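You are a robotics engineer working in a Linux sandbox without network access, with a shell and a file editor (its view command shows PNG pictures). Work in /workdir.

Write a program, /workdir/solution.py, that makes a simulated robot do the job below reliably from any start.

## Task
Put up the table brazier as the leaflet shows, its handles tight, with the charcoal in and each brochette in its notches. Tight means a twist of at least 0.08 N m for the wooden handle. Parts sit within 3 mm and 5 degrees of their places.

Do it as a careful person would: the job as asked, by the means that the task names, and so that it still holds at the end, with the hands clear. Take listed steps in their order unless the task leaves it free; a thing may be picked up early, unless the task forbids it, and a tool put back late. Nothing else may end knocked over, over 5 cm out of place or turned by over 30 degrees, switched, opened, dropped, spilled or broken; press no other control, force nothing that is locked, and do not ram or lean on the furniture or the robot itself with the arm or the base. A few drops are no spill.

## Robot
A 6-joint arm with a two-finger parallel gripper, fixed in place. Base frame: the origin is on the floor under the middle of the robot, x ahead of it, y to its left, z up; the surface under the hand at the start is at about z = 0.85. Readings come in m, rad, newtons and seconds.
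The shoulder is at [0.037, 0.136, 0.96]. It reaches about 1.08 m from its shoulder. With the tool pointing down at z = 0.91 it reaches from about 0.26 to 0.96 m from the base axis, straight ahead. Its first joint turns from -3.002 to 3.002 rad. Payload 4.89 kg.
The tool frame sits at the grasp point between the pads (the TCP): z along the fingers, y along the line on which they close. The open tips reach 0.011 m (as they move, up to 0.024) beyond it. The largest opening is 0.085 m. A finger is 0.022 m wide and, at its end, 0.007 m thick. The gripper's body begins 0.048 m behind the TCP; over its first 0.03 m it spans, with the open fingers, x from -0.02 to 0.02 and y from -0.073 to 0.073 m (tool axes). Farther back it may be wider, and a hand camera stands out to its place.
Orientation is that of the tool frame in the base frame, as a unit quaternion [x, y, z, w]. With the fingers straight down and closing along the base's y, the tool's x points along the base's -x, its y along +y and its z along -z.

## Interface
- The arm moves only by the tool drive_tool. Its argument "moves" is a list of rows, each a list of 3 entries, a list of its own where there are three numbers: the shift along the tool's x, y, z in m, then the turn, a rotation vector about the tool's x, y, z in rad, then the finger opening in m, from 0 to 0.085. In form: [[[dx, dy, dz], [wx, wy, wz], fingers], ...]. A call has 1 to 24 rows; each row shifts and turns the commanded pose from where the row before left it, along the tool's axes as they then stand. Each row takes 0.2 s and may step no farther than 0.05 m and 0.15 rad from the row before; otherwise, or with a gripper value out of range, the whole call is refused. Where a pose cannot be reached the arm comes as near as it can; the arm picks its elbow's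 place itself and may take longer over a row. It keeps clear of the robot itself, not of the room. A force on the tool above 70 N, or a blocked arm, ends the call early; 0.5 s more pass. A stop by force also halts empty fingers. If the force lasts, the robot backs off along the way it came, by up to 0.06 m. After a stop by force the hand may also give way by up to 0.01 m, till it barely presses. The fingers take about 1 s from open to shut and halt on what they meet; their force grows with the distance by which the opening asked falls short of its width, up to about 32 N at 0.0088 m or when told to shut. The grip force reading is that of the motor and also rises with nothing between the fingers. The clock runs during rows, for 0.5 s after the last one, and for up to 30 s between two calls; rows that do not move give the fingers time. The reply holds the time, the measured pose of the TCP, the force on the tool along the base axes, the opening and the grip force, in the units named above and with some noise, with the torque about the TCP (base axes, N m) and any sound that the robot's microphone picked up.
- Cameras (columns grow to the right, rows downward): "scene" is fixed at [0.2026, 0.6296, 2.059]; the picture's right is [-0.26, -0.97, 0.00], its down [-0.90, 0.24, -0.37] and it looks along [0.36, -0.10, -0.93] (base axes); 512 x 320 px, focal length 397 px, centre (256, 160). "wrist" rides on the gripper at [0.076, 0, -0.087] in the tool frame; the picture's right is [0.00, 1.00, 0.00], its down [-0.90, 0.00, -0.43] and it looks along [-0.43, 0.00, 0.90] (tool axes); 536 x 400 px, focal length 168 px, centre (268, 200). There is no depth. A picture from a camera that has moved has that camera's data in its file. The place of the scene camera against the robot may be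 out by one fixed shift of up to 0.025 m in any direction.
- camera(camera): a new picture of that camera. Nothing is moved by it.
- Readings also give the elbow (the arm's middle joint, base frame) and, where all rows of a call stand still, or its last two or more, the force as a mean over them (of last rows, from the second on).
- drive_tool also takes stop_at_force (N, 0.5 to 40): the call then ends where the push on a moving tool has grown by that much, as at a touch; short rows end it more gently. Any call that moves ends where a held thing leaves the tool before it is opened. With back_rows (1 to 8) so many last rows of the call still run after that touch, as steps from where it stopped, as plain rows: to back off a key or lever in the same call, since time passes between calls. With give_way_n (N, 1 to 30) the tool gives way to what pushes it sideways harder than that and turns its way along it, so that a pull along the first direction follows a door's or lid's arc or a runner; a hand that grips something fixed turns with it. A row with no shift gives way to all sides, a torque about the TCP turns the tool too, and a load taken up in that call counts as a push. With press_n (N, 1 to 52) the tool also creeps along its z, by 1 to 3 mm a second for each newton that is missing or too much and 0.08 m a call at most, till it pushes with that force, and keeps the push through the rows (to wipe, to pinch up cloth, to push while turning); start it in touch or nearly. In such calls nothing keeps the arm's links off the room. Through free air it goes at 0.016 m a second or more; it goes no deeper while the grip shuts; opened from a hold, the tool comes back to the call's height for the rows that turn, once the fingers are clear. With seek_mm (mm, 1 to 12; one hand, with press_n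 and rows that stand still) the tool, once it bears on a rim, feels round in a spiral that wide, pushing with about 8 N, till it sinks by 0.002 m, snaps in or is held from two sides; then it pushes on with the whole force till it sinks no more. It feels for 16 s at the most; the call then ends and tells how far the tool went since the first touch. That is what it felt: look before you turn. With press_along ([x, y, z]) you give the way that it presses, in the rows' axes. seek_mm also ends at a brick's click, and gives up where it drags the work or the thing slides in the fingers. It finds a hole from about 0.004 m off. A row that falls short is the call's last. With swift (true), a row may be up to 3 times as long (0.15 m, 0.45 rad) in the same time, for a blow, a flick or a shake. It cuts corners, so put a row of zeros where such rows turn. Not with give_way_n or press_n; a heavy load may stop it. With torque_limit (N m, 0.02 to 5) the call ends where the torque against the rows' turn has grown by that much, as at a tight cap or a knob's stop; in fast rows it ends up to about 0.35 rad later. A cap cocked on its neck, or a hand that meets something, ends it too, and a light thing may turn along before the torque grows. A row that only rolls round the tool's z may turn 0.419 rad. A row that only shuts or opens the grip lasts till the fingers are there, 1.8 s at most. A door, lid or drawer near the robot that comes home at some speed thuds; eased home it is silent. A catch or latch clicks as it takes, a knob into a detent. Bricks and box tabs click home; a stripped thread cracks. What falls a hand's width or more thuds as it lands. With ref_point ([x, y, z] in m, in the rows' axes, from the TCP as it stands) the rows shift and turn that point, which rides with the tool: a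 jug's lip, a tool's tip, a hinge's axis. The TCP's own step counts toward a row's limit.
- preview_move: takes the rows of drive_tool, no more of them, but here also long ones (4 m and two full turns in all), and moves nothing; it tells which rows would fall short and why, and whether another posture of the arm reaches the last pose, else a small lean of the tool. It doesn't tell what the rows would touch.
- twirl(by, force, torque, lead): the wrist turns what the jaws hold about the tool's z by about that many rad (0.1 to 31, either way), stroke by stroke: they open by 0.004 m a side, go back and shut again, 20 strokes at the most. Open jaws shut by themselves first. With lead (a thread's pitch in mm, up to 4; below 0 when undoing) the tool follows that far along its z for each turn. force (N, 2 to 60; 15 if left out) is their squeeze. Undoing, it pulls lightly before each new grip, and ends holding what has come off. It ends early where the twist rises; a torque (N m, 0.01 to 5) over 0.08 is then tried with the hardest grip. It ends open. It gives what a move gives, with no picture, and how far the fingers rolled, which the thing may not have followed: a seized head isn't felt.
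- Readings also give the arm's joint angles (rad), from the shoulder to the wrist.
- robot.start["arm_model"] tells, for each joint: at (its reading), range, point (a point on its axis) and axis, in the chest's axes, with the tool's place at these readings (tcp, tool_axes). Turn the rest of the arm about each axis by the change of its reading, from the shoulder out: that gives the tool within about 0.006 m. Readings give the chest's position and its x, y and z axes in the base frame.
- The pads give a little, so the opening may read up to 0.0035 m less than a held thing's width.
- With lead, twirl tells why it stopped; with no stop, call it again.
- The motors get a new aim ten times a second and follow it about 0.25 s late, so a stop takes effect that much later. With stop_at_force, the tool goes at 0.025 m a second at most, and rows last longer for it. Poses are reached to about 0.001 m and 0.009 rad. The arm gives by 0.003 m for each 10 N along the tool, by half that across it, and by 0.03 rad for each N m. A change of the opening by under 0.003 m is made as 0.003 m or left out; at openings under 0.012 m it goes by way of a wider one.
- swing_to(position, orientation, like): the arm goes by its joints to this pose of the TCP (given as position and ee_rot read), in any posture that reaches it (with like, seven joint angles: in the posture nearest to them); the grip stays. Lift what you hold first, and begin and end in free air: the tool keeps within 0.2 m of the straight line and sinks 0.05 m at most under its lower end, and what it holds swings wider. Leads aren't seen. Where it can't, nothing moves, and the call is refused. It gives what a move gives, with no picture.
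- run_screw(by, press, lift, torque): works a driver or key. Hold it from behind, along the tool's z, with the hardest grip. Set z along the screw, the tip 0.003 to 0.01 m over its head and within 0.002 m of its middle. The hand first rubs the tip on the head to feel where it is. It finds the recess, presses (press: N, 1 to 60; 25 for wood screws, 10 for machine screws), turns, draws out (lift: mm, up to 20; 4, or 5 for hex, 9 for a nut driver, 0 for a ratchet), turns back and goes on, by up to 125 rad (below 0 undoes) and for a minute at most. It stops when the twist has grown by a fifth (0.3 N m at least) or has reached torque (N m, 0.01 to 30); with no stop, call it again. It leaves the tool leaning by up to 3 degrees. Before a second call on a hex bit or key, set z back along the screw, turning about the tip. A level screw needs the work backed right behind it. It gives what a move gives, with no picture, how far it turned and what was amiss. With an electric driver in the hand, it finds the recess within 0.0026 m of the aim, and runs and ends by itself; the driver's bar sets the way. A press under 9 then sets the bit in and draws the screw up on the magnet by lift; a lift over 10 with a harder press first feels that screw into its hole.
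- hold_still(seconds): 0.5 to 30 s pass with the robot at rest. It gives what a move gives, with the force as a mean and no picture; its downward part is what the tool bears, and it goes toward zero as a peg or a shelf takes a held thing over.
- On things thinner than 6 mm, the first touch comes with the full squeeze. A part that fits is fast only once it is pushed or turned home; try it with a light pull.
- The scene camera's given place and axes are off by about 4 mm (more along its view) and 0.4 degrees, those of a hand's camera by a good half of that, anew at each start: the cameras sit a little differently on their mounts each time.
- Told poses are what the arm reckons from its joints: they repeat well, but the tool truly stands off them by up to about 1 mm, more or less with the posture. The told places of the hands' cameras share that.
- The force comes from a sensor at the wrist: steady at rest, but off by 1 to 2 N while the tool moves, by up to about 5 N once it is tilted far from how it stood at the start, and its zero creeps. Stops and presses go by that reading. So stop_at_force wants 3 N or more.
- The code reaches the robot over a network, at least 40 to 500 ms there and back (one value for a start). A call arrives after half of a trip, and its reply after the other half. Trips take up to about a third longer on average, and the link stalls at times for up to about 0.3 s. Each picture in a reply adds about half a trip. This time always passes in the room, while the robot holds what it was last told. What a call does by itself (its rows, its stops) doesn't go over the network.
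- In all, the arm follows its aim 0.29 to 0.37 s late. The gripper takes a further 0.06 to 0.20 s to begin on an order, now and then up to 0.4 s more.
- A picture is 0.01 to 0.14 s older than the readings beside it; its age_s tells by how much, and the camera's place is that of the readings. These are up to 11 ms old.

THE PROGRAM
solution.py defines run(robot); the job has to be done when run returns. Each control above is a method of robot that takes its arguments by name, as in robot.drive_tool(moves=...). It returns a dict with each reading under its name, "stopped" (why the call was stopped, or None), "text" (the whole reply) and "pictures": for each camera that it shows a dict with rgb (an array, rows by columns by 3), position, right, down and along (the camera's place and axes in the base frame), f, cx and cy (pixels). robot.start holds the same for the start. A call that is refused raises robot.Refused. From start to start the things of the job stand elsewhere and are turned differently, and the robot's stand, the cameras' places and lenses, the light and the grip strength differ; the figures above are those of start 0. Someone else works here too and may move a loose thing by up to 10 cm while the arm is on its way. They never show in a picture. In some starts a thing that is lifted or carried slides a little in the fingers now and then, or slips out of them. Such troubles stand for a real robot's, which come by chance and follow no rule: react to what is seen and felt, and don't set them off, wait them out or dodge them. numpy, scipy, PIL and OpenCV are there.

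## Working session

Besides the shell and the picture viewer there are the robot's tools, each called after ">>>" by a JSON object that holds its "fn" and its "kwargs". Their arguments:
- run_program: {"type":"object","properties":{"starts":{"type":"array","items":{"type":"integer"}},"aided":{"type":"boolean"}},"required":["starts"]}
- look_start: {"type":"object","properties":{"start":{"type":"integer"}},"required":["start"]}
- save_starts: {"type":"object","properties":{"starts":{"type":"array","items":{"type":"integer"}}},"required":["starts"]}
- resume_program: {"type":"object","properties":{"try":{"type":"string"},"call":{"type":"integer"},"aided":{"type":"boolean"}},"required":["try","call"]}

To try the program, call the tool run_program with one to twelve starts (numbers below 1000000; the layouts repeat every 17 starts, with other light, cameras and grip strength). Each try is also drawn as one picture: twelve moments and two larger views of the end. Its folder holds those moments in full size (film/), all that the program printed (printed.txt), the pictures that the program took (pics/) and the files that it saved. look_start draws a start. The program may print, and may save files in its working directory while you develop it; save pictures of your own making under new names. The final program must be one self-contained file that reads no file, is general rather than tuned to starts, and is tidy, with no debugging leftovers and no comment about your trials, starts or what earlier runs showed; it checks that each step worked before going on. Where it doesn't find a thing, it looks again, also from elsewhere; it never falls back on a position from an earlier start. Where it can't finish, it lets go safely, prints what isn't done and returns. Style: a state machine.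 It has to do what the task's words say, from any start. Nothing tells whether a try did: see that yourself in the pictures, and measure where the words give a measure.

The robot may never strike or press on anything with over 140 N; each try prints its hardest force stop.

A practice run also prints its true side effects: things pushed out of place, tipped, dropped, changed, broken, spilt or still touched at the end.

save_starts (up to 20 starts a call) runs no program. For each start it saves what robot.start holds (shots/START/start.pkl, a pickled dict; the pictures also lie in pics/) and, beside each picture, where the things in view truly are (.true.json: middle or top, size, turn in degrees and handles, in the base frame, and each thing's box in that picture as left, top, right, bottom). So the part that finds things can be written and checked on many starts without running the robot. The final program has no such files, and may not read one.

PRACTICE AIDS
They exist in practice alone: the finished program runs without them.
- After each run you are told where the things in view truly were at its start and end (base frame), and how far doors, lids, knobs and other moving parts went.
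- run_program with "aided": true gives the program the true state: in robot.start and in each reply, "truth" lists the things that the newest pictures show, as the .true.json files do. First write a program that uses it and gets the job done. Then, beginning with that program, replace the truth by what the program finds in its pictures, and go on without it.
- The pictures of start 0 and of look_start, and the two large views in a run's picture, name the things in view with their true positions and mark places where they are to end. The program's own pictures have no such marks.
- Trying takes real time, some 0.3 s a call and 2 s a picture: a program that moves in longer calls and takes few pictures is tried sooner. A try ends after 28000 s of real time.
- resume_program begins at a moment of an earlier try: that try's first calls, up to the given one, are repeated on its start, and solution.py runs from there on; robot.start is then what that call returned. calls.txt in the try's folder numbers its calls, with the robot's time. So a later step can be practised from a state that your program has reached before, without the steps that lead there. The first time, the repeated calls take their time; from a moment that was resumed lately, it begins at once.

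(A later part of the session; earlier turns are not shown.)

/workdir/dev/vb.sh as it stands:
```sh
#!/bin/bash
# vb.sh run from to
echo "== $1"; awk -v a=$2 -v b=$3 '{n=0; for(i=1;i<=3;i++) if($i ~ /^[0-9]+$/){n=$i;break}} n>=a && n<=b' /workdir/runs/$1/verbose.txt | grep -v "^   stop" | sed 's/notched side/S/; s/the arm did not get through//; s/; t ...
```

```bash
cd /workdir && cat src/90_job.py
```

```text
# ---------------------------------------------------------------- the job

FREE_STRIDE, LADEN_STRIDE, NEAR_STRIDE = 0.045, 0.028, 0.008
TOUCH = 4  # newtons
TWIST = 0.2  # newton metres
PITCH = 1.25  # millimetres
MOST_OFFSET, MOST_TILT = 2.6 * MM, 4.3 * DEG  # of a part in its place
MOST_SETBACKS, MOST_PLANS, MOST_DRAGS = 14, 28, 6  # for any one step
SURVEYS = (((-0.13, 0.04), (-0.42, -0.21, 0, 0.22, 0.46), 0.26, 0),
           ((-0.25, -0.08, 0.1), (-0.5, -0.3, -0.1, 0.1, 0.3, 0.52), 0.22, 2.6),
           ((-0.22, -0.04, 0.13), (-0.45, -0.27, -0.09, 0.09, 0.27, 0.45), 0.2, -1.5))


class Setback(Exception):
    """Something did not go as planned."""


class Lost(Setback):
    """A part is not where it should be."""


State = enum.Enum("State", "LOCATE CALIBRATE SURVEY CHOOSE SEARCH EXAMINE DRAG PICK CARRY SET TIGHTEN RELEASE "
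                           "CHECK RECOVER REVIEW FINISH DONE")


class Job:
    """The state machine; each state has a method of its name that returns the next state."""

    def __init__(self, robot):
        self.robot = robot
        self.arm = Arm(robot)
        self.home = self.arm.tool
        self.site = None
        self.step = None
        self.part = None
        self.plan = None
        self.taken = None
        self.hold = None
        self.views = []
        self.failed = []
        self.doubted = []
        self.reviews = {FIRST_BROCHETTE: (CHARCOAL, END, NOTCHED_SIDE), None: BROCHETTES}
        self.setbacks = collections.Counter()
        self.plans = collections.Counter()
        self.drags = collections.Counter()

    # ------------------------------------------------------------ moving and looking

    def route(self):
        if self.hold is None:
            return Route(self.arm.chain, self.site.room(), self.arm.opening)
        return Route(self.arm.chain, self.site.room(self.part), self.arm.width, Thing(self.part.shape, self.hold))

    def planner(self):
        return Planner(self.arm.chain, self.site.room(self.part), self.part.kind, self.failed)

    def move(self, path, stride, **options):
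        if not self.arm.follow(path, stride, **options):
            raise Setback(f"the arm did not get through ({self.arm.reply['stopped'] or 'out of reach'})")

    def travel(self, tools):
        """Goes round everything to the first of the tool poses that can be reached; tells if there was one."""
        route = self.route()
        legs = next(filter(None, (route.plan(self.arm.aim, tool) for tool in tools)), [])
        for leg in legs:
            self.move(leg, FREE_STRIDE if self.hold is None else LADEN_STRIDE)
        return bool(legs)

    def look_at(self, points, distance, earlier=(), yaw=None):
        """A list with a view of the points from a new side, or an empty one if there is no way to get it."""
        eyes = [view.eye for view in earlier]
        tools = viewpoints(self.route(), self.arm.opening, self.arm.aim, points, distance, eyes, yaw)
        return [self.arm.look()] if self.travel(itertools.islice(tools, 8)) else []

    def look_over(self, at, xs, ys, distance=0.26, yaw=0):
        """Views from above of patches of the table, along the axes of a pose on the board."""
        patches = [grid(at @ shift(x, y, 0.01), (-0.08, 0.08), (-0.12, 0.12), 0.04)
                   for k, x in enumerate(xs) for y in ys[::(-1) ** k]]
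        views = [view for patch in patches for view in self.look_at(patch, distance, yaw=yaw)]
        if not views:
            raise Setback("there is no view of that part of the table")
        return views

    def study(self, part, earlier=()):
        """Two close views of a part, each from a new side."""
        points = part.points
        views = []
        for _ in range(2):
            views += self.look_at(points[::max(1, len(points) // 60)], 0.135 + 0.35 * part.shape.radius, [*earlier, *views])
        if not views:
            raise Setback(f"there is no view of the {part.kind.name}")
        return views

    # ------------------------------------------------------------ getting to know the work place

    def locate(self):
        """Finds the board in the scene picture, then the frame with the hand camera."""
        self.arm.grip(WIDE_OPEN)
        scene = View(self.robot.camera(camera="scene")["pictures"]["scene"])
        guesses = board_guesses(scene)[:3]
        self.site = Site(guesses[self.setbacks[None] % len(guesses)][1])
        self.views = self.look_over(self.site.board.pose, (-0.03,), (-0.08, 0.08))
        if not self.site.find_frame(self.views, 0.06):
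            raise Setback("the frame is not to be seen")
        return State.CALIBRATE

    def calibrate(self):
        """Fits the frame and the camera's mount together; a touch on the frame's floor gives the height."""
        arm, frame, views = self.arm, self.site.frame, self.views
        for y, yaw in ((-0.07, 0), (-0.07, 2.2), (0.07, 0.4), (0.07, -1.8)):
            views += self.look_at(grid(frame.pose @ shift(0, y, 0.002), (-0.05, 0.05), (-0.08, 0.08), 0.02), 0.17, yaw=yaw)
        self.site.lay(fit(FRAME, frame.pose, views, (), belief(10, (0.02, 0.02, 3)), recalibrate=True))
        arm.grip(0.03)
        touch = frame.pose @ shift(-0.02, -0.02, fingertip(arm.opening)) @ DOWNWARD
        if not self.travel([raised(touch, 0.015)]) or arm.feel(raised(touch, -0.015), TOUCH, 1 * MM):
            raise Setback("the frame's floor was not felt")
        rise = arm.tool[2, 3] - fingertip(arm.width) - frame.pose[2, 3]
        self.move([raised(touch, 0.05)], LADEN_STRIDE)
        for view in views:
            view.camera = view.camera @ inverse(CAMERA_MOUNT) @ shift(z=-rise) @ CAMERA_MOUNT
        firmness = belief((10, 10, 0.05), (0.02, 0.02, 3))
        self.site.lay(fit(FRAME, raised(frame.pose, rise), views, (), firmness, recalibrate=True))
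        arm.correction = inverse(views[0].told) @ views[0].camera
        return State.SURVEY

    def survey(self):
        """Looks over the whole board and the table round it for the loose parts, each time from elsewhere."""
        site = self.site
        self.arm.grip(WIDE_OPEN)
        xs, ys, distance, yaw = SURVEYS[site.surveys % len(SURVEYS)]
        views = self.look_over(site.board.pose, xs, ys, distance, yaw)
        site.surveys += 1
        site.take_white(views)
        site.track(views)
        site.audit(views)
        for kind in KINDS:
            site.find(kind, views, grid(site.board.pose, (-0.36, 0.24), (-0.62, 0.68), 4 * MM))
        return State.CHOOSE

    def search(self):
        """Looks for a part round where it was last, and else all over the table."""
        site, lost = self.site, self.part
        if lost is None:
            return State.SURVEY
        site.parts.remove(lost)
        self.part = None
        self.arm.grip(WIDE_OPEN)
        around = pose((*lost.middle[:2], site.board.pose[2, 3]), site.board.pose[:3, :3])
        views = self.look_over(around, (-0.07, 0.07), (-0.08, 0.08), 0.22)
        site.track(views)
        site.find(lost.kind, views, grid(around, (-0.17, 0.17), (-0.17, 0.17), 4 * MM))
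        return State.SURVEY if site.missing(lost.kind) else State.CHOOSE

    # ------------------------------------------------------------ one part after the other

    def choose(self):
        """Takes the first step that is not done, and the handiest part for it."""
        self.step = next(iter(self.site.undone()), None)
        if self.step in self.reviews:
            return State.REVIEW
        if self.step is None:
            return State.FINISH
        seat, kind = self.site.seat(self.step), STEPS[self.step].kind

        def effort(part):
            distance, (x, y, z) = part.misfit(seat)[0], carry(inverse(self.site.frame.pose), part.middle)
            in_the_way = abs(x) < 0.075 and abs(y) < 0.18 and z > 0
            return distance > 0.025, not in_the_way, part.setbacks, part.tilt(seat) > 0.3, distance

        loose = [part for part in self.site.parts if part.kind is kind and part.step is None]
        self.part = min(loose, key=effort, default=None)
        if self.part is None:
            raise Lost(f"one {kind.name} is missing")
        return State.EXAMINE

    def examine(self):
        """Measures how the part lies and plans what to do with it."""
        site, part, seat = self.site, self.part, self.site.seat(self.step)
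        self.plans[self.step] += 1
        if self.plans[self.step] > MOST_PLANS:
            return State.FINISH
        self.views = []
        for _ in range(2):
            self.views = self.study(part, self.views)
            site.track(self.views)
            if site.measure(part, self.views, seat if part.misfit(seat)[0] < 6 * MM else None) > LEAST_MERIT:
                break
        else:
            raise Lost(f"the {part.kind.name} is not where it was")
        planner = self.planner()
        self.plan = planner.plan(part.pose, site.seat(self.step), () if self.on_stud() else part.kind.rests)
        if self.plan.pick.cost > DOUBTFUL:
            self.plan = min(self.plan, planner.spill(part.pose), key=lambda plan: plan.pick.cost)
        misses = sum(norm((plan.pick.at - part.pose)[:3, 3]) < 5 * MM for plan in self.failed)
        awkward = self.plan.pick.cost + 6 * misses > DOUBTFUL or planner.room.cover(part.points)
        return State.DRAG if awkward else State.PICK

    def drag(self):
        """Presses lightly on a part that is hard to take, with the shut fingers, and slides it to where
        there is more room. If that promises nothing, the part is taken as it lies."""
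        arm, site, part, planner = self.arm, self.site, self.part, self.planner()
        self.drags[self.step] += 1
        limit = np.inf if self.plan.cost == np.inf or planner.room.cover(part.points) else DOUBTFUL
        choices = (1 + 2 * (self.drags[self.step] // 3)) * (self.drags[self.step] <= MOST_DRAGS)
        drags = list(itertools.islice(planner.drags(part.pose, functools.partial(site.slides, part), limit), choices))
        if self.plan.cost < np.inf and (self.on_stud() or not drags):
            return State.PICK
        if not drags:
            raise Setback(f"there is no way to take the {part.kind.name}")
        tool, way = drags[-1]
        arm.grip(0)
        if not self.travel([raised(tool, APPROACH)]) or arm.feel(raised(tool, -10 * MM), TOUCH):
            raise Setback(f"the fingers do not get onto the {part.kind.name}")
        start = arm.tool[:3, 3]
        arm.follow([pose(way) @ arm.aim], 3 * MM, press_n=5)
        way, room = (arm.tool[:3, 3] - start) * (1, 1, 0), site.room(part)
        starts = [room.settle(part.shape, pose(share * way) @ part.pose) for share in (0.93, 0.7, 0.45, 0.2)] + [part.pose]
        part.pose = starts[0]
        self.move([raised(arm.tool, APPROACH)], NEAR_STRIDE)
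        arm.grip(0.04)
        part.pose = site.refine(part.kind, starts, self.study(part), site.things(part), room)[1]
        return State.EXAMINE

    def pick(self):
        """Comes up to the part, makes sure that it is still there, grips it and lifts it."""
        arm, part, grasp, stand = self.arm, self.part, self.plan.grasp, self.plan.pick
        part.pose = stand.at
        arm.grip(stand.opening)
        if not self.travel([backed_off(stand.tool)]):
            raise Setback(f"there is no way to the {part.kind.name}")
        if not self.site.confirm(part, arm.look(), self.views):
            raise Setback(f"the {part.kind.name} has been moved")
        tool = part.pose @ grasp.reach
        self.move([backed_off(tool, 0.8 * APPROACH), tool], 3 * MM, stop_at_force=7)
        arm.trim(tool)
        self.hold = self.taken = nudge(between(arm.tool, tool) * (1, 0, 1, 0, 1, 0)) @ inverse(grasp.tool)
        arm.grip(max(grasp.width - part.kind.squeeze, 0))
        if grasp.tip is not None:
            self.move([part.pose @ grasp.tip @ grasp.tool], 3 * MM)
        self.check_grip()
        if self.on_stud():
            return State.TIGHTEN
        self.move([raised(arm.aim, stand.lift + 6 * MM)], NEAR_STRIDE)
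        return State.CARRY

    def on_stud(self):
        """Whether the part is a handle that sits on its stud already; lifting it might lift the frame."""
        return self.part.kind is KNOB and self.part.misfit(self.site.seat(self.step))[0] < 0.01

    def holding(self):
        width = self.plan.grasp.width
        return max(width - 4.5 * MM, self.arm.opening + 1.2 * MM) < self.arm.width < width + 2.5 * MM

    def check_grip(self):
        if not self.holding():
            raise Setback(f"the {self.part.kind.name} is not in the fingers")

    def sight(self):
        """Looks at the part in the fingers and corrects the hold; returns the view."""
        self.check_grip()
        view = self.arm.look()
        self.hold = self.site.held(self.part, self.taken, self.arm.width, view)
        self.part.pose = self.arm.tool @ self.hold
        return view

    def carry(self):
        """Brings the part over its place."""
        self.sight()
        place = self.plan.place
        if not self.travel([raised(place.at, place.lift + 10 * MM) @ inverse(self.hold)]):
            raise Setback(f"there is no way to carry the {self.part.kind.name}")
        return State.SET

    def lower(self, target):
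        """Lines the held part up over the target and lowers it till it rests; returns how high it stays.
        A handle that lands on its stud feels round for it."""
        arm, seated = self.arm, target @ inverse(self.hold)
        self.move([raised(seated, self.plan.place.lift)], NEAR_STRIDE)
        arm.trim(raised(seated, self.plan.place.lift))
        if arm.feel(raised(arm.aim, seated[2, 3] + 10 * MM - arm.tool[2, 3]), TOUCH, 3 * MM):
            arm.trim(raised(seated, 10 * MM))
        beyond = 1.5 * MM if self.part.kind.round else 8 * MM
        arm.feel(raised(arm.aim, seated[2, 3] - beyond - arm.tool[2, 3]), TOUCH, 1 * MM)
        if self.part.kind is KNOB and arm.tool[2, 3] - seated[2, 3] > KNOB.snag:
            arm.drive([arm.aim] * 2, press_n=8, seek_mm=4)
        self.check_grip()
        return arm.tool[2, 3] - seated[2, 3]

    def back_out(self, target, height):
        """Lifts a part that has caught. A plate is first pushed a little, and the torque tells which of
        its ends is caught; returns a shift along its length, away from that end."""
        arm, plate = self.arm, self.part.kind in (END, NOTCHED_SIDE)
        if plate:
            arm.drive([arm.aim] * 4, press_n=3, press_along=(-arm.tool[2, :3]).tolist())
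        pressed = arm.torque
        self.move([raised(arm.aim, self.plan.place.lift + 10 * MM - height)], NEAR_STRIDE)
        return plate * math.copysign(2.2 * MM, (pressed - arm.torque) @ target[:3, 1])

    def set(self):
        """Sets the part down. If it catches on the way, lifts it and looks again, and goes
        more or less by where that look shows the thing that is to bear it."""
        site, part, place, aside = self.site, self.part, self.plan.place.at, 0
        for trust in (0.4, 0.7, 0, 1):
            view = self.sight()
            target = blend(place, site.drift(site.bearer(self.step)[0], view) @ place, trust) if self.plan.final else place
            height = self.lower(target @ shift(aside))
            if height < part.kind.snag or not self.plan.final:
                part.pose = target if self.plan.final else site.room(part).settle(part.shape, target)
                return State.TIGHTEN if part.kind is KNOB and self.plan.final else State.RELEASE
            aside += self.back_out(target, height)
        raise Setback(f"the {part.kind.name} does not go into its place")

    def tighten(self):
        """Screws the handle down until its twist holds."""
        arm, self.hold = self.arm, None
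        for _ in range(3):
            arm.twirl(by=25, torque=TWIST, lead=PITCH)
            if "torque asked" in (arm.reply["stopped"] or ""):
                return State.RELEASE
        raise Setback("the handle does not get tight")

    def release(self):
        """Opens the fingers and draws them back."""
        arm = self.arm
        arm.grip(max(self.plan.place.opening, arm.opening))
        self.hold = None
        self.move([backed_off(arm.aim)], NEAR_STRIDE)
        return State.CHECK if self.plan.final else State.EXAMINE

    def check(self):
        """Looks whether the part has stayed in its place; a doubt is settled by more views."""
        site, part, views = self.site, self.part, []
        bearer = site.bearer(self.step)[0]
        for least in (SURE_MERIT, LEAST_MERIT):
            views += site.register(self.study(part, views))
            if bearer is not site.frame:
                site.follow(bearer, views)
            merit = site.measure(part, views, site.seat(self.step))
            distance, angle = part.misfit(site.seat(self.step))
            leeway = MOST_OFFSET if part in self.doubted else min(part.kind.leeway + 0.3 * MM * part.setbacks, MOST_OFFSET)
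            if merit > least and distance < leeway and angle < MOST_TILT:
                part.step, self.failed = self.step, []
                return State.CHOOSE
        if merit < LEAST_MERIT:
            raise Lost(f"the {part.kind.name} is gone from its place")
        raise Setback(f"the {part.kind.name} is off its place by {distance / MM:.1f} mm and {angle / DEG:.1f} degrees")

    # ------------------------------------------------------------ trouble, and the end

    def setback(self, state, trouble):
        """Counts a setback and picks the state that deals with it."""
        if state is State.FINISH:
            return State.DONE
        self.setbacks[self.step] += 1
        if self.part:
            self.part.setbacks += 1
        if state in (State.PICK, State.CARRY, State.SET):
            self.failed.append(self.plan)
        if self.setbacks[self.step] > MOST_SETBACKS:
            return State.FINISH
        if self.step is None:
            return State.LOCATE if state is State.CALIBRATE else state
        return State.SEARCH if isinstance(trouble, Lost) else State.RECOVER

    def recover(self):
        """Parks what the hand still holds on the table, or else gets the hand clear."""
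        arm, part = self.arm, self.part
        if self.hold is not None and self.holding():
            parking = self.planner().parking(self.plan)
            if parking.cost < np.inf:
                self.plan = parking
                arm.follow([raised(arm.aim, 0.02)], NEAR_STRIDE)
                return State.CARRY
            self.put_down()
        dropped = self.hold is not None
        if dropped:
            part.pose = arm.tool @ self.hold
            arm.grip(self.plan.pick.opening)
            self.hold = None
        self.withdraw()
        if dropped:
            return State.SEARCH
        return State.CHOOSE if self.setbacks[self.step] % 3 else State.SURVEY

    def put_down(self):
        """Lowers what is held where it is, until it rests."""
        points = carry(self.arm.tool @ self.hold, self.part.shape.skin)
        self.arm.feel(raised(self.arm.aim, -self.site.room(self.part).above(points).min() - 1 * MM), TOUCH, 3 * MM)

    def withdraw(self):
        """Draws the hand back if it is close to anything."""
        if self.site.room().clearance(carry(self.arm.tool, hand(self.arm.width).skin)) < 12 * MM:
            self.arm.follow([backed_off(self.arm.aim)], NEAR_STRIDE)

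    def review(self):
        """Looks over the brazier before the brochettes cover it, and at the end; what seems to have
        moved is checked anew."""
        site = self.site
        self.arm.grip(WIDE_OPEN)
        views = site.register(self.look_over(site.frame.pose, (-0.06, 0.03), (-0.07, 0.07), 0.2))
        for part in site.parts:
            if part.kind in self.reviews[self.step] and part.step is not None and part not in self.doubted:
                seat = site.seat(part.step)
                merit = site.measure(part, views, seat)
                distance, angle = part.misfit(seat)
                if merit < LEAST_MERIT or distance > MOST_OFFSET or angle > MOST_TILT:
                    self.doubted.append(part)
                    self.part, self.step, part.step = part, part.step, None
                    return State.CHECK
        del self.reviews[self.step]
        return State.CHOOSE

    def finish(self):
        """Lets go, takes the hand away and tells what is not done."""
        if self.hold is not None:
            self.put_down()
            self.arm.grip(self.plan.place.opening)
            self.hold = None
        undone = self.site.undone() if self.site else range(len(STEPS))
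        print("not done: " + ", ".join(STEPS[step].kind.name for step in undone) if undone else "the brazier is put up")
        if self.site:
            self.withdraw()
            self.travel([raised(self.arm.aim, 0.08), self.home])
        return State.DONE


def run(robot):
    job = Job(robot)
    state = State.LOCATE
    while state is not State.DONE:
        try:
            state = getattr(job, state.name.lower())()
        except (Setback, robot.Refused, ValueError, IndexError) as trouble:
            print(f"{state.name.lower()}: {trouble}")
            state = job.setback(state, trouble)
```

```bash
cd /workdir && cat src/70_site.py src/55_search.py
```

```text
# ---------------------------------------------------------------- the work place as it is known

LEAST_MERIT = 0.42
SURE_MERIT = 0.5
DROOPS = (0.25, 0.8, 1.8)  # radians for each metre by which a part's middle lies beside the pads
LEVEL = belief((1, 1, 0.4), (0.05, 0.05, 0.2))
UNSEEN = Shape([box((-280, 120), (-520, 650), (-12, 65))])


def grid(centre, xs, ys, step):
    """Points on a level grid round a pose, along its own axes."""
    return carry(centre, [(x, y, 0) for x in np.arange(xs[0], xs[1] + step / 2, step)
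                          for y in np.arange(ys[0], ys[1] + step / 2, step)])


class Site:
    """The board, the frame and the parts that have been found."""

    def __init__(self, board_pose):
        self.board = Thing(BOARD, board_pose)
        self.frame = Thing(FRAME, raised(board_pose, FRAME_HEIGHT))
        self.parts = []
        self.surveys = 0
        self.white = np.zeros(3)

    def things(self, without=None):
        return [thing for thing in (Thing(FITTINGS, self.board.pose), self.frame, *self.parts) if thing is not without]

    def room(self, without=None):
        around = [CLUTTER] if self.surveys else [CLUTTER, UNSEEN]
        return Room(self.board, [Thing(shape, self.board.pose) for shape in around] + self.things(without))

    def lay(self, frame_pose):
        self.frame.pose = frame_pose
        self.board.pose = raised(frame_pose, -FRAME_HEIGHT)

    def undone(self):
        return [step for step in range(len(STEPS)) if not any(part.step == step for part in self.parts)]

    def bearer(self, step):
        """The thing that a step's part sits on, and the pose in which the leaflet has that thing."""
        if STEPS[step].kind is not CHARCOAL:
            return self.frame, self.frame.pose
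        grate = next(part for part in self.parts if part.kind is FIRE_GRATE)
        nominal = [self.frame.pose @ STEPS[grate.step].seat @ twin for twin in FIRE_GRATE.twins]
        return grate, min(nominal, key=lambda at: norm(between(grate.pose, at)[3:]))

    def seat(self, step):
        bearer, nominal = self.bearer(step)
        return bearer.pose @ inverse(nominal) @ self.frame.pose @ STEPS[step].seat

    def slides(self, part, way):
        """Whether a part can be slid by a level shift; a slanting one rides up what it leans on."""
        normal = part.pose[:3, np.abs(part.pose[2, :3]).argmax()]
        way = way + max(-(normal @ way) / normal[2], 0) * EZ
        points = part.points + np.linspace(0, 1, 16)[:, None, None] * way
        for thing in (self.board, *self.things(part)):
            if norm(thing.middle - part.middle) < thing.shape.radius + part.shape.radius + norm(way):
                depths = thing.shape.depth(carry(inverse(thing.pose), points).reshape(-1, 3)).reshape(16, -1).max(1)
                if depths.max() > max(depths[0], 0) + 0.8 * MM:
                    return False
        return True

    def drift(self, thing, view):
        """The small shift by which a view shows a level thing off its known pose."""
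        return fit(thing.shape, thing.pose, [view], self.things(thing), LEVEL, (3, 2, 1.5)) @ inverse(thing.pose)

    def register(self, views):
        """Takes the arm's small errors out of views that show the frame."""
        self.track(views)
        for view in views:
            view.camera = inverse(self.drift(self.frame, view)) @ view.camera
        return views

    def track(self, views):
        """Follows the frame, with all that sits on it, if the views show that it has been pushed."""
        frame, others = self.frame, self.things(self.frame)
        at = fit(FRAME, frame.pose, views, others, belief((8, 8, 0.4), (0.05, 0.05, 3)), (8, 5, 3, 1.5))
        shown = sum(len(tracing.points) for tracing in tracings(FRAME, at, views, others))
        if shown < 300 or norm(carry(at - frame.pose, FRAME.corners)).max() < 2.2 * MM:
            return
        if support(FRAME, at, views, others) > max(support(FRAME, frame.pose, views, others) + 0.12, 0.4):
            push = at @ inverse(frame.pose)
            for thing in [frame] + [part for part in self.parts if part.step is not None]:
                thing.pose = push @ thing.pose

    def find_frame(self, views, reach):
        """Looks for the frame near its supposed pose; tells whether it is there."""
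        rests = [pose(axes=self.frame.pose[:3, :3]) @ turn(EZ, yaw * DEG) for yaw in range(-6, 7, 2)]
        ground = grid(self.board.pose, (-reach, reach), (-reach, reach), 3 * MM)
        for _, at in scan(FRAME, [], rests, [Sweep(view, self.white) for view in views], ground)[:3]:
            at = fit(FRAME, at, views, (), belief(8, (0.02, 0.02, 3)))
            if support(FRAME, at, views) > 0.4:
                self.lay(at)
                return True
        return False

    def take_white(self, views):
        """Takes the table's colour from the strip in front of the board."""
        strip = grid(raised(self.board.pose, -BOARD_THICKNESS), (-0.25, -0.14), (-0.4, 0.4), 0.02)
        seen = [view.sample(view.image, view.pixels(strip)[0][None])[0][view.sees(strip)] for view in views]
        self.white = np.median(tints(np.vstack(seen)), axis=0)

    def merit(self, kind, at, views, others):
        """How well the views bear out a part of this kind at this pose, from 0 to 1."""
        shares = []
        for points, colour in kind.paint:
            points = carry(at, points)
            seen = [view.sample(view.image, view.pixels(points)[0][None])[0][view.sees(points, others)] for view in views]
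            if len(np.vstack(seen)):
                shares.append(likeness(tints(np.vstack(seen)) - self.white, colour).mean())
        return kind.credit * support(kind.shape, at, views, others) * min(1, 1.5 * min(shares, default=0))

    def refine(self, kind, starts, views, others, room):
        """The best fit that rests on something, with its merit: from several starting poses, then from its rivals."""
        best = 0.0, starts[0]
        for _ in range(3):
            before = best[0]
            for start in starts:
                at = fit(kind.shape, start, views, others, belief(6, 12))
                heights = room.above(carry(at, kind.shape.skin))
                if heights.min() < 7 * MM and np.percentile(heights, 25) > -4 * MM:
                    best = max(best, (self.merit(kind, at, views, others), at), key=lambda item: item[0])
            starts = [best[1] @ rival for rival in kind.rivals if best[0] > before + 0.05]
        return best

    def measure(self, part, views, seat=None):
        """Fits a part anew in close views; returns the merit. It is taken to stand level on what is
        under it, or in the seat that it was put in, unless the views speak against that."""
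        kind, room, others, starts = part.kind, self.room(part), self.things(part), [part.pose]
        if kind is CHARCOAL:
            starts += [pose(part.middle, tilt[:3, :3]) for tilt in leans((15, 40, 90), 8)]
        merit, at = self.refine(kind, starts, views, others, room)
        at = min((at @ twin for twin in kind.twins), key=lambda twin: round(-twin[2, 2], 3))
        if seat is not None:
            seat = min((seat @ twin for twin in kind.twins), key=lambda twin: norm(between(twin, at)[3:]))
        else:
            axis = at[:3, 2 if kind.round else np.abs(at[2, :3]).argmax()]
            if abs(axis[2]) > math.cos(10 * DEG):
                seat = plumb(at, axis * np.sign(axis[2]), kind.shape.middle)
                seat = raised(seat, -room.above(carry(seat, kind.shape.skin)).min())
        if seat is not None:
            firmness, fits = belief((3, 3, 0.2), (0.1, 0.1, 2), pose(axes=seat[:3, :3].T)), []
            slight = [rival for rival in kind.rivals if np.abs(rival - HOME).max() < 0.1 and norm(rival[:3, 3]) < 5 * MM]
            for start in seat @ np.array([HOME, *slight]):
                level = fit(kind.shape, start, views, others, firmness, (4, 2.5, 1.5))
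                fits.append((self.merit(kind, level, views, others), level, norm((level - start)[:3, 3])))
            rated, level, _ = max(fits, key=lambda item: item[0] - 0.015 * item[2] / MM)
            if rated > merit - 0.07:
                merit, at = max(merit, rated), level
        if merit > LEAST_MERIT:
            part.pose = at
        return merit

    def confirm(self, part, view, earlier):
        """Tells whether a last view shows the part where the earlier ones did, and adds it to the fit."""
        others = self.things(part)
        at = fit(part.shape, part.pose, [view], others, belief(2, 2), (3, 2, 1.5))
        if norm(carry(at, part.shape.middle) - part.middle) > 3 * MM or self.merit(part.kind, at, [view], others) < 0.3:
            return False
        part.pose = fit(part.shape, part.pose, [view, *earlier], others, belief(2, 0.1), (2, 1.5))
        return True

    def held(self, part, taken, width, view):
        """The part's pose against the tool as a view shows it, given that at the grip. It droops where its weight
        hangs beside the pads. It may have sunk or swung between them, which a plate seen on edge does not show."""
        tool, others = view.gripper.pose, self.things(part)
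        pads = shift(z=fingertip(width) - 7 * MM) @ turn(EY, math.atan2(-tool[2, 0], -tool[2, 2]))
        grasp = inverse(taken) @ pads
        lever = carry(taken, part.shape.middle)[1]
        guesses = [(0.2, 0, 0, 0.2, 0.1)]
        if np.ptp(carry(taken, part.shape.corners)[:, 1]) > 5 * MM:
            guesses += [(0.08, sunk, 0, 2.5, 0.3) for sunk in (4, 8)]
            guesses += [(-0.002 * abs(swing), sunk, swing, 2, 3) for sunk in (0, 4) for swing in (-22, -14, -6, 6, 14, 22)]
        best = 0.0, taken
        droops = lever * np.array(DROOPS if abs(lever) > 0.01 else DROOPS[:1])
        for droop, (trust, sunk, swing, loose_z, loose_swing) in itertools.product(droops, guesses):
            start = tool @ pads @ nudge((0, 0, sunk * MM, droop, swing * DEG, 0)) @ inverse(grasp)
            firmness = belief((0.2, 0.6, loose_z), (0.05 + 0.5 * abs(droop) / DEG, loose_swing, 0.02), grasp)
            at = fit(part.shape, start, [view], others, firmness, (4, 2.5, 1.5))
            best = max(best, (support(part.shape, at, [view], others) + trust, inverse(tool) @ at), key=lambda item: item[0])
        return best[1]

    def follow(self, thing, views):
        """Fits a level thing anew that may have been nudged."""
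        thing.pose = fit(thing.shape, thing.pose, views, self.things(thing), LEVEL, (3, 2, 1.5))

    def audit(self, views):
        """Forgets the loose parts that the views do not show where they were."""
        for part in [part for part in self.parts if part.step is None]:
            near, others = nearest_views(views, part), self.things(part)
            at = fit(part.shape, part.pose, near, others, belief(2, 2), (3, 2, 1.5))
            if self.merit(part.kind, at, near, others) < LEAST_MERIT:
                self.parts.remove(part)

    def missing(self, kind):
        return kind.count - sum(part.kind is kind for part in self.parts)

    def admit(self, kind, rated, least):
        """Takes the best of the rated poses for missing parts of the kind, where there is room for them."""
        for merit, at in sorted(rated, key=lambda item: -item[0]):
            part = Part(kind, at)
            if merit > least and self.missing(kind) and not any(overlap(part, other) for other in self.parts):
                self.parts.append(part)

    def find(self, kind, views, area):
        """Looks in the views for the missing parts of a kind: in the board's holders, then all over
        the area, and at last leaning or lying on the other things."""
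        if not self.missing(kind):
            return
        room = self.room()

        def rate(starts):
            return self.refine(kind, starts, nearest_views(views, Thing(kind.shape, starts[0])), self.things(), room)

        self.admit(kind, [rate([self.board.pose @ home]) for home in kind.homes], SURE_MERIT)
        for ways, heap in ((kind.attitudes, None), (kind.awry, room)):
            if self.missing(kind):
                sweeps = [Sweep(view, self.white) for view in views]
                for sweep, thing in itertools.product(sweeps, self.things()):
                    if not heap or thing in self.parts and thing.kind.paint[0][1] is kind.paint[0][1]:
                        sweep.cover(thing)
                rests = [pose(axes=self.board.pose[:3, :3]) @ rest for rest in ways]
                peaks = scan(kind.shape, kind.paint, rests, sweeps, room.ground(area), heap)[:2 * self.missing(kind) + 5]
                least = SURE_MERIT if heap and kind in (CHARCOAL, KNOB) else LEAST_MERIT
                self.admit(kind, [rate([at, room.settle(kind.shape, at)]) for _, at in peaks], least)


def plumb(at, axis, pivot):
    """The pose turned about a point of its own so that the axis stands straight up."""
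    point = carry(at, pivot)
    return pose(point) @ turn(np.cross(axis, EZ), angle_between(axis, EZ)) @ pose(-point) @ at


def nearest_views(views, thing, count=4):
    points = thing.points[::len(thing.shape.skin) // 28]
    showing = [view for view in views if view.sees(points).mean() > 0.4] or views
    return sorted(showing, key=lambda view: norm(view.eye - thing.middle))[:count]


def overlap(first, second):
    """Whether two things reach well into each other."""
    if norm(first.middle - second.middle) > first.shape.radius + second.shape.radius:
        return False
    depths = second.shape.depth(carry(inverse(second.pose) @ first.pose, first.shape.skin))
    return depths.max() > 4 * MM or (depths > -3 * MM).mean() > 0.6


def viewpoints(route, opening, now, points, distance, earlier, yaw):
    """Tool poses, best first, that show the points well: not edge on, and from other sides than the earlier eyes."""
    chain, target = route.chain, points.mean(0)
    posture_now = chain.solve(now, 0.02)
    exposed = route.room.above(points) > -1 * MM
    spread, axes = np.linalg.svd(points - target, full_matrices=False)[1:]
    options = []
    bearings = (0, -0.3), (-0.4, -0.2), (0.4, -0.2), (0, -0.05)
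    for spin, lean, bearing in itertools.product(spins(12), leans((22, 40), 8), bearings):
        tool = lean @ spin @ DOWNWARD
        camera = tool @ CAMERA_MOUNT
        way = camera[:3, :3] @ unit((*bearing, 1))
        slant = angle_between(way, -EZ)
        cost = 0.6 * angle_between(lean[:3, 2], EZ) + 3 * max(slant - 0.25 - 0.3 * bool(earlier), 0)
        cost += sum(4 * max(0.7 - angle_between(way, target - other), 0) for other in earlier)
        cost += 9 * max(0.42 - abs(way @ axes[2]), 0) * (spread[2] < 0.3 * spread[1])
        cost += 2 * angle_between(spin[:3, 0], turn(EZ, yaw)[:3, 0]) if yaw is not None else 0
        for stretch in (1, 1.3, 1.7, 2.2):
            at = pose(target - stretch * distance * way - camera[:3, 3]) @ tool
            posture = chain.solve(at, 0.25)
            if posture is not None:
                spinning = 0.1 * abs(posture[5]) + (0.2 * abs(posture[5] - posture_now[5]) if posture_now is not None else 0)
                options.append((cost + 3 * (stretch - 1) + spinning, at, posture))
    gripper, rated = hand(opening, whole=False), []
    for cost, tool, posture in sorted(options, key=lambda option: option[0]):
        while rated and rated[0][0] < cost:
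            yield rated.pop(0)[1]
        if route.clearance(posture) > 0.018:
            local = carry(inverse(tool @ CAMERA_MOUNT), points)
            seen = (np.abs(local[:, :2]) < local[:, 2:] * (1.4, 1.1)).all(1)
            seen &= ~gripper.hides(CAMERA_MOUNT[:3, 3], carry(inverse(tool), points), 2 * MM)
            seen &= route.room.in_sight(carry(tool, CAMERA_MOUNT[:3, 3]), points) | ~exposed
            rated = sorted(rated + [(cost + 5 * (1 - seen.mean()), tool)], key=lambda option: option[0])
    yield from (tool for _, tool in rated)


# ---------------------------------------------------------------- finding things

def board_guesses(view):
    """Rough poses of the board in the scene picture, best first: a long plank of wood,
    the dark frame on its middle, the green sides along its far edge."""
    cell, height = 6 * MM, 25 * MM
    x, y = np.meshgrid(np.arange(-0.17, 0.18, cell), np.arange(-0.5, 0.5, cell), indexing="ij")
    plank = (np.abs(x + 5 * MM) < 0.115) & (np.abs(y) < 0.469)
    frame = (np.abs(x) < 0.056) & (np.abs(y) < 0.12)
    sides = (np.abs(x - 0.112) < 0.022) & (np.abs(y) < 0.23)
    patterns = np.float32([plank & ~frame & ~sides, 1 - 0.4 * plank - 1.2 * frame - 0.8 * sides, sides])
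    red, green, blue = np.moveaxis(np.log(view.image + 10), -1, 0)
    features = [red - blue, green, np.maximum(green - red, -0.1)]
    floor = np.stack(np.meshgrid(np.arange(-0.1, 1.4, cell), np.arange(-1.4, 1.4, cell), [0], indexing="ij"), -1)[:, :, 0]
    faint = np.float32(0.03 * (np.indices(floor.shape[:2]).sum(0) % 2))
    found = []
    for yaw in np.arange(-60, 61, 2) * DEG:
        plane = shift(z=TABLE_HEIGHT + height) @ turn(EZ, yaw)
        spots, inside = view.pixels(carry(plane, floor))
        match = sum(cv2.matchTemplate(np.where(inside, view.sample(feature, spots), np.median(feature)) + faint,
                                      pattern, cv2.TM_CCOEFF_NORMED) for feature, pattern in zip(features, patterns))
        corner = np.unravel_index(match.argmax(), match.shape)
        found.append((match.max(), plane @ pose(floor[corner] - (x[0, 0], y[0, 0], height - BOARD_THICKNESS))))
    return apart(found, 0.08)


def apart(scored, distance, centre=(0, 0, 0)):
    """The best of the scored poses, each with its centre at least the distance from all better ones."""
    kept, places = [], np.zeros((0, 3))
    for score, at in sorted(scored, key=lambda item: -item[0]):
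        if (norm(places - carry(at, centre)) > distance).all():
            kept.append((score, at))
            places = np.vstack([places, carry(at, centre)])
    return kept


def tints(rgb):
    red, green, blue = np.moveaxis(np.log(rgb + 8), -1, 0)
    return np.stack([red - green, blue - green, green], -1)


def likeness(tint, colour):
    """How well tints, less that of the table, go with a colour: 1 within its ranges, 0 well outside."""
    low, high = np.array(colour, np.float32).T
    outside = np.maximum(np.maximum(low - tint, tint - high), 0) / np.float32((0.07, 0.07, 0.2))
    return np.clip(1 - outside.sum(-1), 0, 1)


class Sweep:
    """A view made ready for trying many poses at once: edges by direction, colours, and what is covered."""

    BINS = 8

    def __init__(self, view, white):
        self.view = view
        self.tint = tints(view.image) - np.float32(white)
        self.colours = {}
        dx, dy = (cv2.Sobel(view.image, -1, *order) / 8 for order in ((1, 0), (0, 1)))
        even, odd = (dx * dx - dy * dy).sum(2), 2 * (dx * dy).sum(2)
        size = np.hypot(even, odd) + 1e-6
        strength = view.strength(np.sqrt(size))
        leeway = np.ones((3, 3) if view.eye[2] > TABLE_HEIGHT + 0.2 else (5, 5))
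        layers = []
        for angle in np.arange(self.BINS) * 2 * math.pi / self.BINS:
            layer = strength * np.maximum((even * math.cos(angle) + odd * math.sin(angle)) / size, 0) ** 2
            layer = cv2.dilate(layer.astype(np.float32), leeway)
            layers.append(layer - 0.6 * cv2.blur(layer, (17, 17)))
        self.edges = np.stack(layers)
        self.free = np.pad(np.ones(np.subtract(size.shape, 4), np.float32), 2)
        self.cover(view.gripper)

    def cover(self, thing):
        for solid in thing.shape.solids:
            points = carry(thing.pose, solid)
            spots, inside = self.view.pixels(points[(points - self.view.eye) @ self.view.camera[:3, 2] > 0.005])
            if inside.any():
                outline = cv2.convexHull(spots.round().astype(np.int32))
                cv2.fillConvexPoly(self.free, outline, 0)
                cv2.polylines(self.free, [outline], True, 0, 2)

    def locate(self, points, places):
        """Pixels of the points, shifted to each of the places."""
        view = self.view
        shifts, local = np.float32(places @ view.camera[:3, :3]).T, np.float32(carry(inverse(view.camera), points)).T
        x, y, z = shifts[:, :, None] + local[:, None]
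        scale = np.float32(view.focal) / np.maximum(z, 1e-3)
        return tuple(np.clip(side * scale + np.float32(view.centre[k] + 0.5), 0, view.size[k] - 1).astype(np.int32)
                     for side, k in ((y, 1), (x, 0)))

    def painted(self, points, colour, places):
        """For each place, how many of the points show the colour and how many show at all, as shares."""
        if colour not in self.colours:
            self.colours[colour] = likeness(self.tint, colour)
        pixels = self.locate(points, places)
        free = self.free[pixels]
        return np.array([(self.colours[colour][pixels] * free).mean(1), free.mean(1)])

    def outlined(self, shape, axes, places):
        """For each place, how much of the shape's outline lies on edges and how much shows, as shares."""
        middle = pose(places.mean(0), axes)
        points, ways, one, two, _ = shape.edges
        to_eye = carry(inverse(middle), self.view.eye) - points
        pick = np.flatnonzero((one * to_eye).sum(1) * (two * to_eye).sum(1) < 0)
        pick = pick[::max(1, len(pick) // 50)]
        points, ways = points[pick] @ axes.T, ways[pick] @ axes.T
        along = np.subtract(*(self.view.pixels(points + middle[:3, 3] + k * MM * ways)[0] for k in (1, 0)))
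        bins = np.rint(np.arctan2(along[:, 0], -along[:, 1]) / math.pi * self.BINS).astype(int) % self.BINS
        pixels = self.locate(points, places)
        free = self.free[pixels]
        return np.array([(self.edges[(bins, *pixels)] * free).mean(1), free.mean(1)])


def pooled(shares, unseen=0.0):
    hits, shown = sum(shares)
    return (hits + 0.1 * unseen) / (shown + 0.1)


def colouring(paint, axes, places, sweeps):
    """For each place, the least share of any lot of paint that shows right; all but the first may be hidden."""
    shares = [pooled((sweep.painted(points @ axes.T, colour, places) for sweep in sweeps), 0.7 * bool(k))
              for k, (points, colour) in enumerate(paint)]
    return np.min([np.ones(len(places))] + shares, axis=0)


def scan(shape, paint, rests, sweeps, ground, heap=None):
    """Poses, best first, at which the shape's outline and colours show if it rests on the ground points,
    or, with a room for a heap, on whatever stands at them."""
    found = []
    tiles = np.unique(np.floor(ground[:, :2] / 0.08), axis=0, return_inverse=True)[1]
    for tile in range(tiles.max(initial=-1) + 1):
        points = ground[tiles == tile]
        shown = [sweep.free[sweep.locate(np.zeros((1, 3)), points)].mean() for sweep in sweeps]
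        order = np.argsort([(share + 0.01) ** -1 * norm(sweep.view.eye - points[0]) for share, sweep in zip(shown, sweeps)])
        near = [sweeps[k] for k in order[:3]]
        glimpses = ([(box((0,), (0,), (z,)), paint[0][1])] for z in ((8, 30, 55, 80, 105) if heap else (8, 40)))
        if paint and max(colouring(glimpse, np.eye(3), points, near).max() for glimpse in glimpses) < 0.4:
            continue
        for rest in rests:
            axes = rest[:3, :3]
            lowest = shape.corners[(shape.corners @ axes[2]).argmin()]
            places = points - (*(axes @ shape.middle)[:2], lowest @ axes[2] - rest[2, 3])
            if heap:
                feelers = np.vstack([lowest, shape.skin[::len(shape.skin) // 28]])
                places[:, 2] -= heap.above(places[:, None] + feelers @ axes.T).min(1)
            coloured = colouring(paint, axes, places, near)
            places, coloured = places[coloured > 0.45], coloured[coloured > 0.45]
            if len(places):
                scores = coloured * pooled(sweep.outlined(shape, axes, places) for sweep in near)
                best = np.argsort(-scores)[:40]
                far = best[norm(places[best] - places[best[0]]) > 0.02]
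                found += [(scores[k], pose(places[k], axes)) for k in (best[0], *far[:1])]
    return apart([item for item in found if item[0] > 0.08], 0.014, shape.middle)
```

```bash
cd /workdir && cat runs/031_start55/printed.txt | cut -c1-200 | head -60; dev/vb.sh 031_start55 420 520
```

```text
56 step 0 CARRY DROP at [-46 441  36]
77 step 0 PICK the arm did not get through (stopped in row 7: the held thing left the tool; the commanded pose is now the mea
131 step 1 CARRY DROP at [-88 307  81]
181 step 1 SET the grate does not go into its place
237 step 1 SET the grate does not go into its place
471 step 7 CHECK the briquette is gone from its place
519 step 7 CHOOSE one briquette is missing
556 step 7 CHOOSE one briquette is missing
576 step 7 CHOOSE one briquette is missing
615 step 7 CHOOSE one briquette is missing
652 step 7 CHOOSE one briquette is missing
672 step 7 CHOOSE one briquette is missing
711 step 7 CHOOSE one briquette is missing
748 step 7 CHOOSE one briquette is missing
768 step 7 CHOOSE one briquette is missing
807 step 7 CHOOSE one briquette is missing
844 step 7 CHOOSE one briquette is missing
864 step 7 CHOOSE one briquette is missing
903 step 7 CHOOSE one briquette is missing
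940 step 7 CHOOSE one briquette is missing
not done: briquette, end plate, end plate, notched side, notched side, handle, handle, kefta brochette, chicken brochette, pepper brochette, pepper brochette, chicken brochette, kefta brochette
end 941 undone [7, 8, 9, 10, 11, 12, 13, 14, 15, 16, 17, 18, 19] t 3877
== 031_start55
   held 421 [-0.  0. -0.] [ 0. -0.] sup 0.41 w 25.9 f 13 err [-0.1  0.5  0.8] t1
   lower 424 h -0.6 drift [-0.2  0.2  0.1] off [ 0.2 -0.3]
   check 436 [ 0.8 -0.8  0.8] 0.1 grate [ 0.9 -0.7] true [ 0.5 -1.  -0.5] 0
441 step 7 briquette [-138.5   99.7    1.6] tilt 89 merit 0.62 plan 5.8 lean 32 final 1 err [ 0.1 -0.3  0.2] t90 t 1911
   held 450 [ 0. -0. -0.] [ 0. -0.] sup 0.42 w 26.3 f 13 err [ 0.2 -0.   0.6] t90
   held 453 [-0.1 -0.3 -0.1] [ 0. -0.] sup 0.32 w 26.3 f 14 err [-1.  -0.3  0.5] t1
   lower 457 h -0.4 drift [0.4 0.4 0.1] off [0.9 0.8]
!! 471 CHECK the briquette is gone from its place
survey 519 [('briquette', 1)] [792.6 364.9 891.5] t 2208
!! 519 CHOOSE one briquette is missing
```

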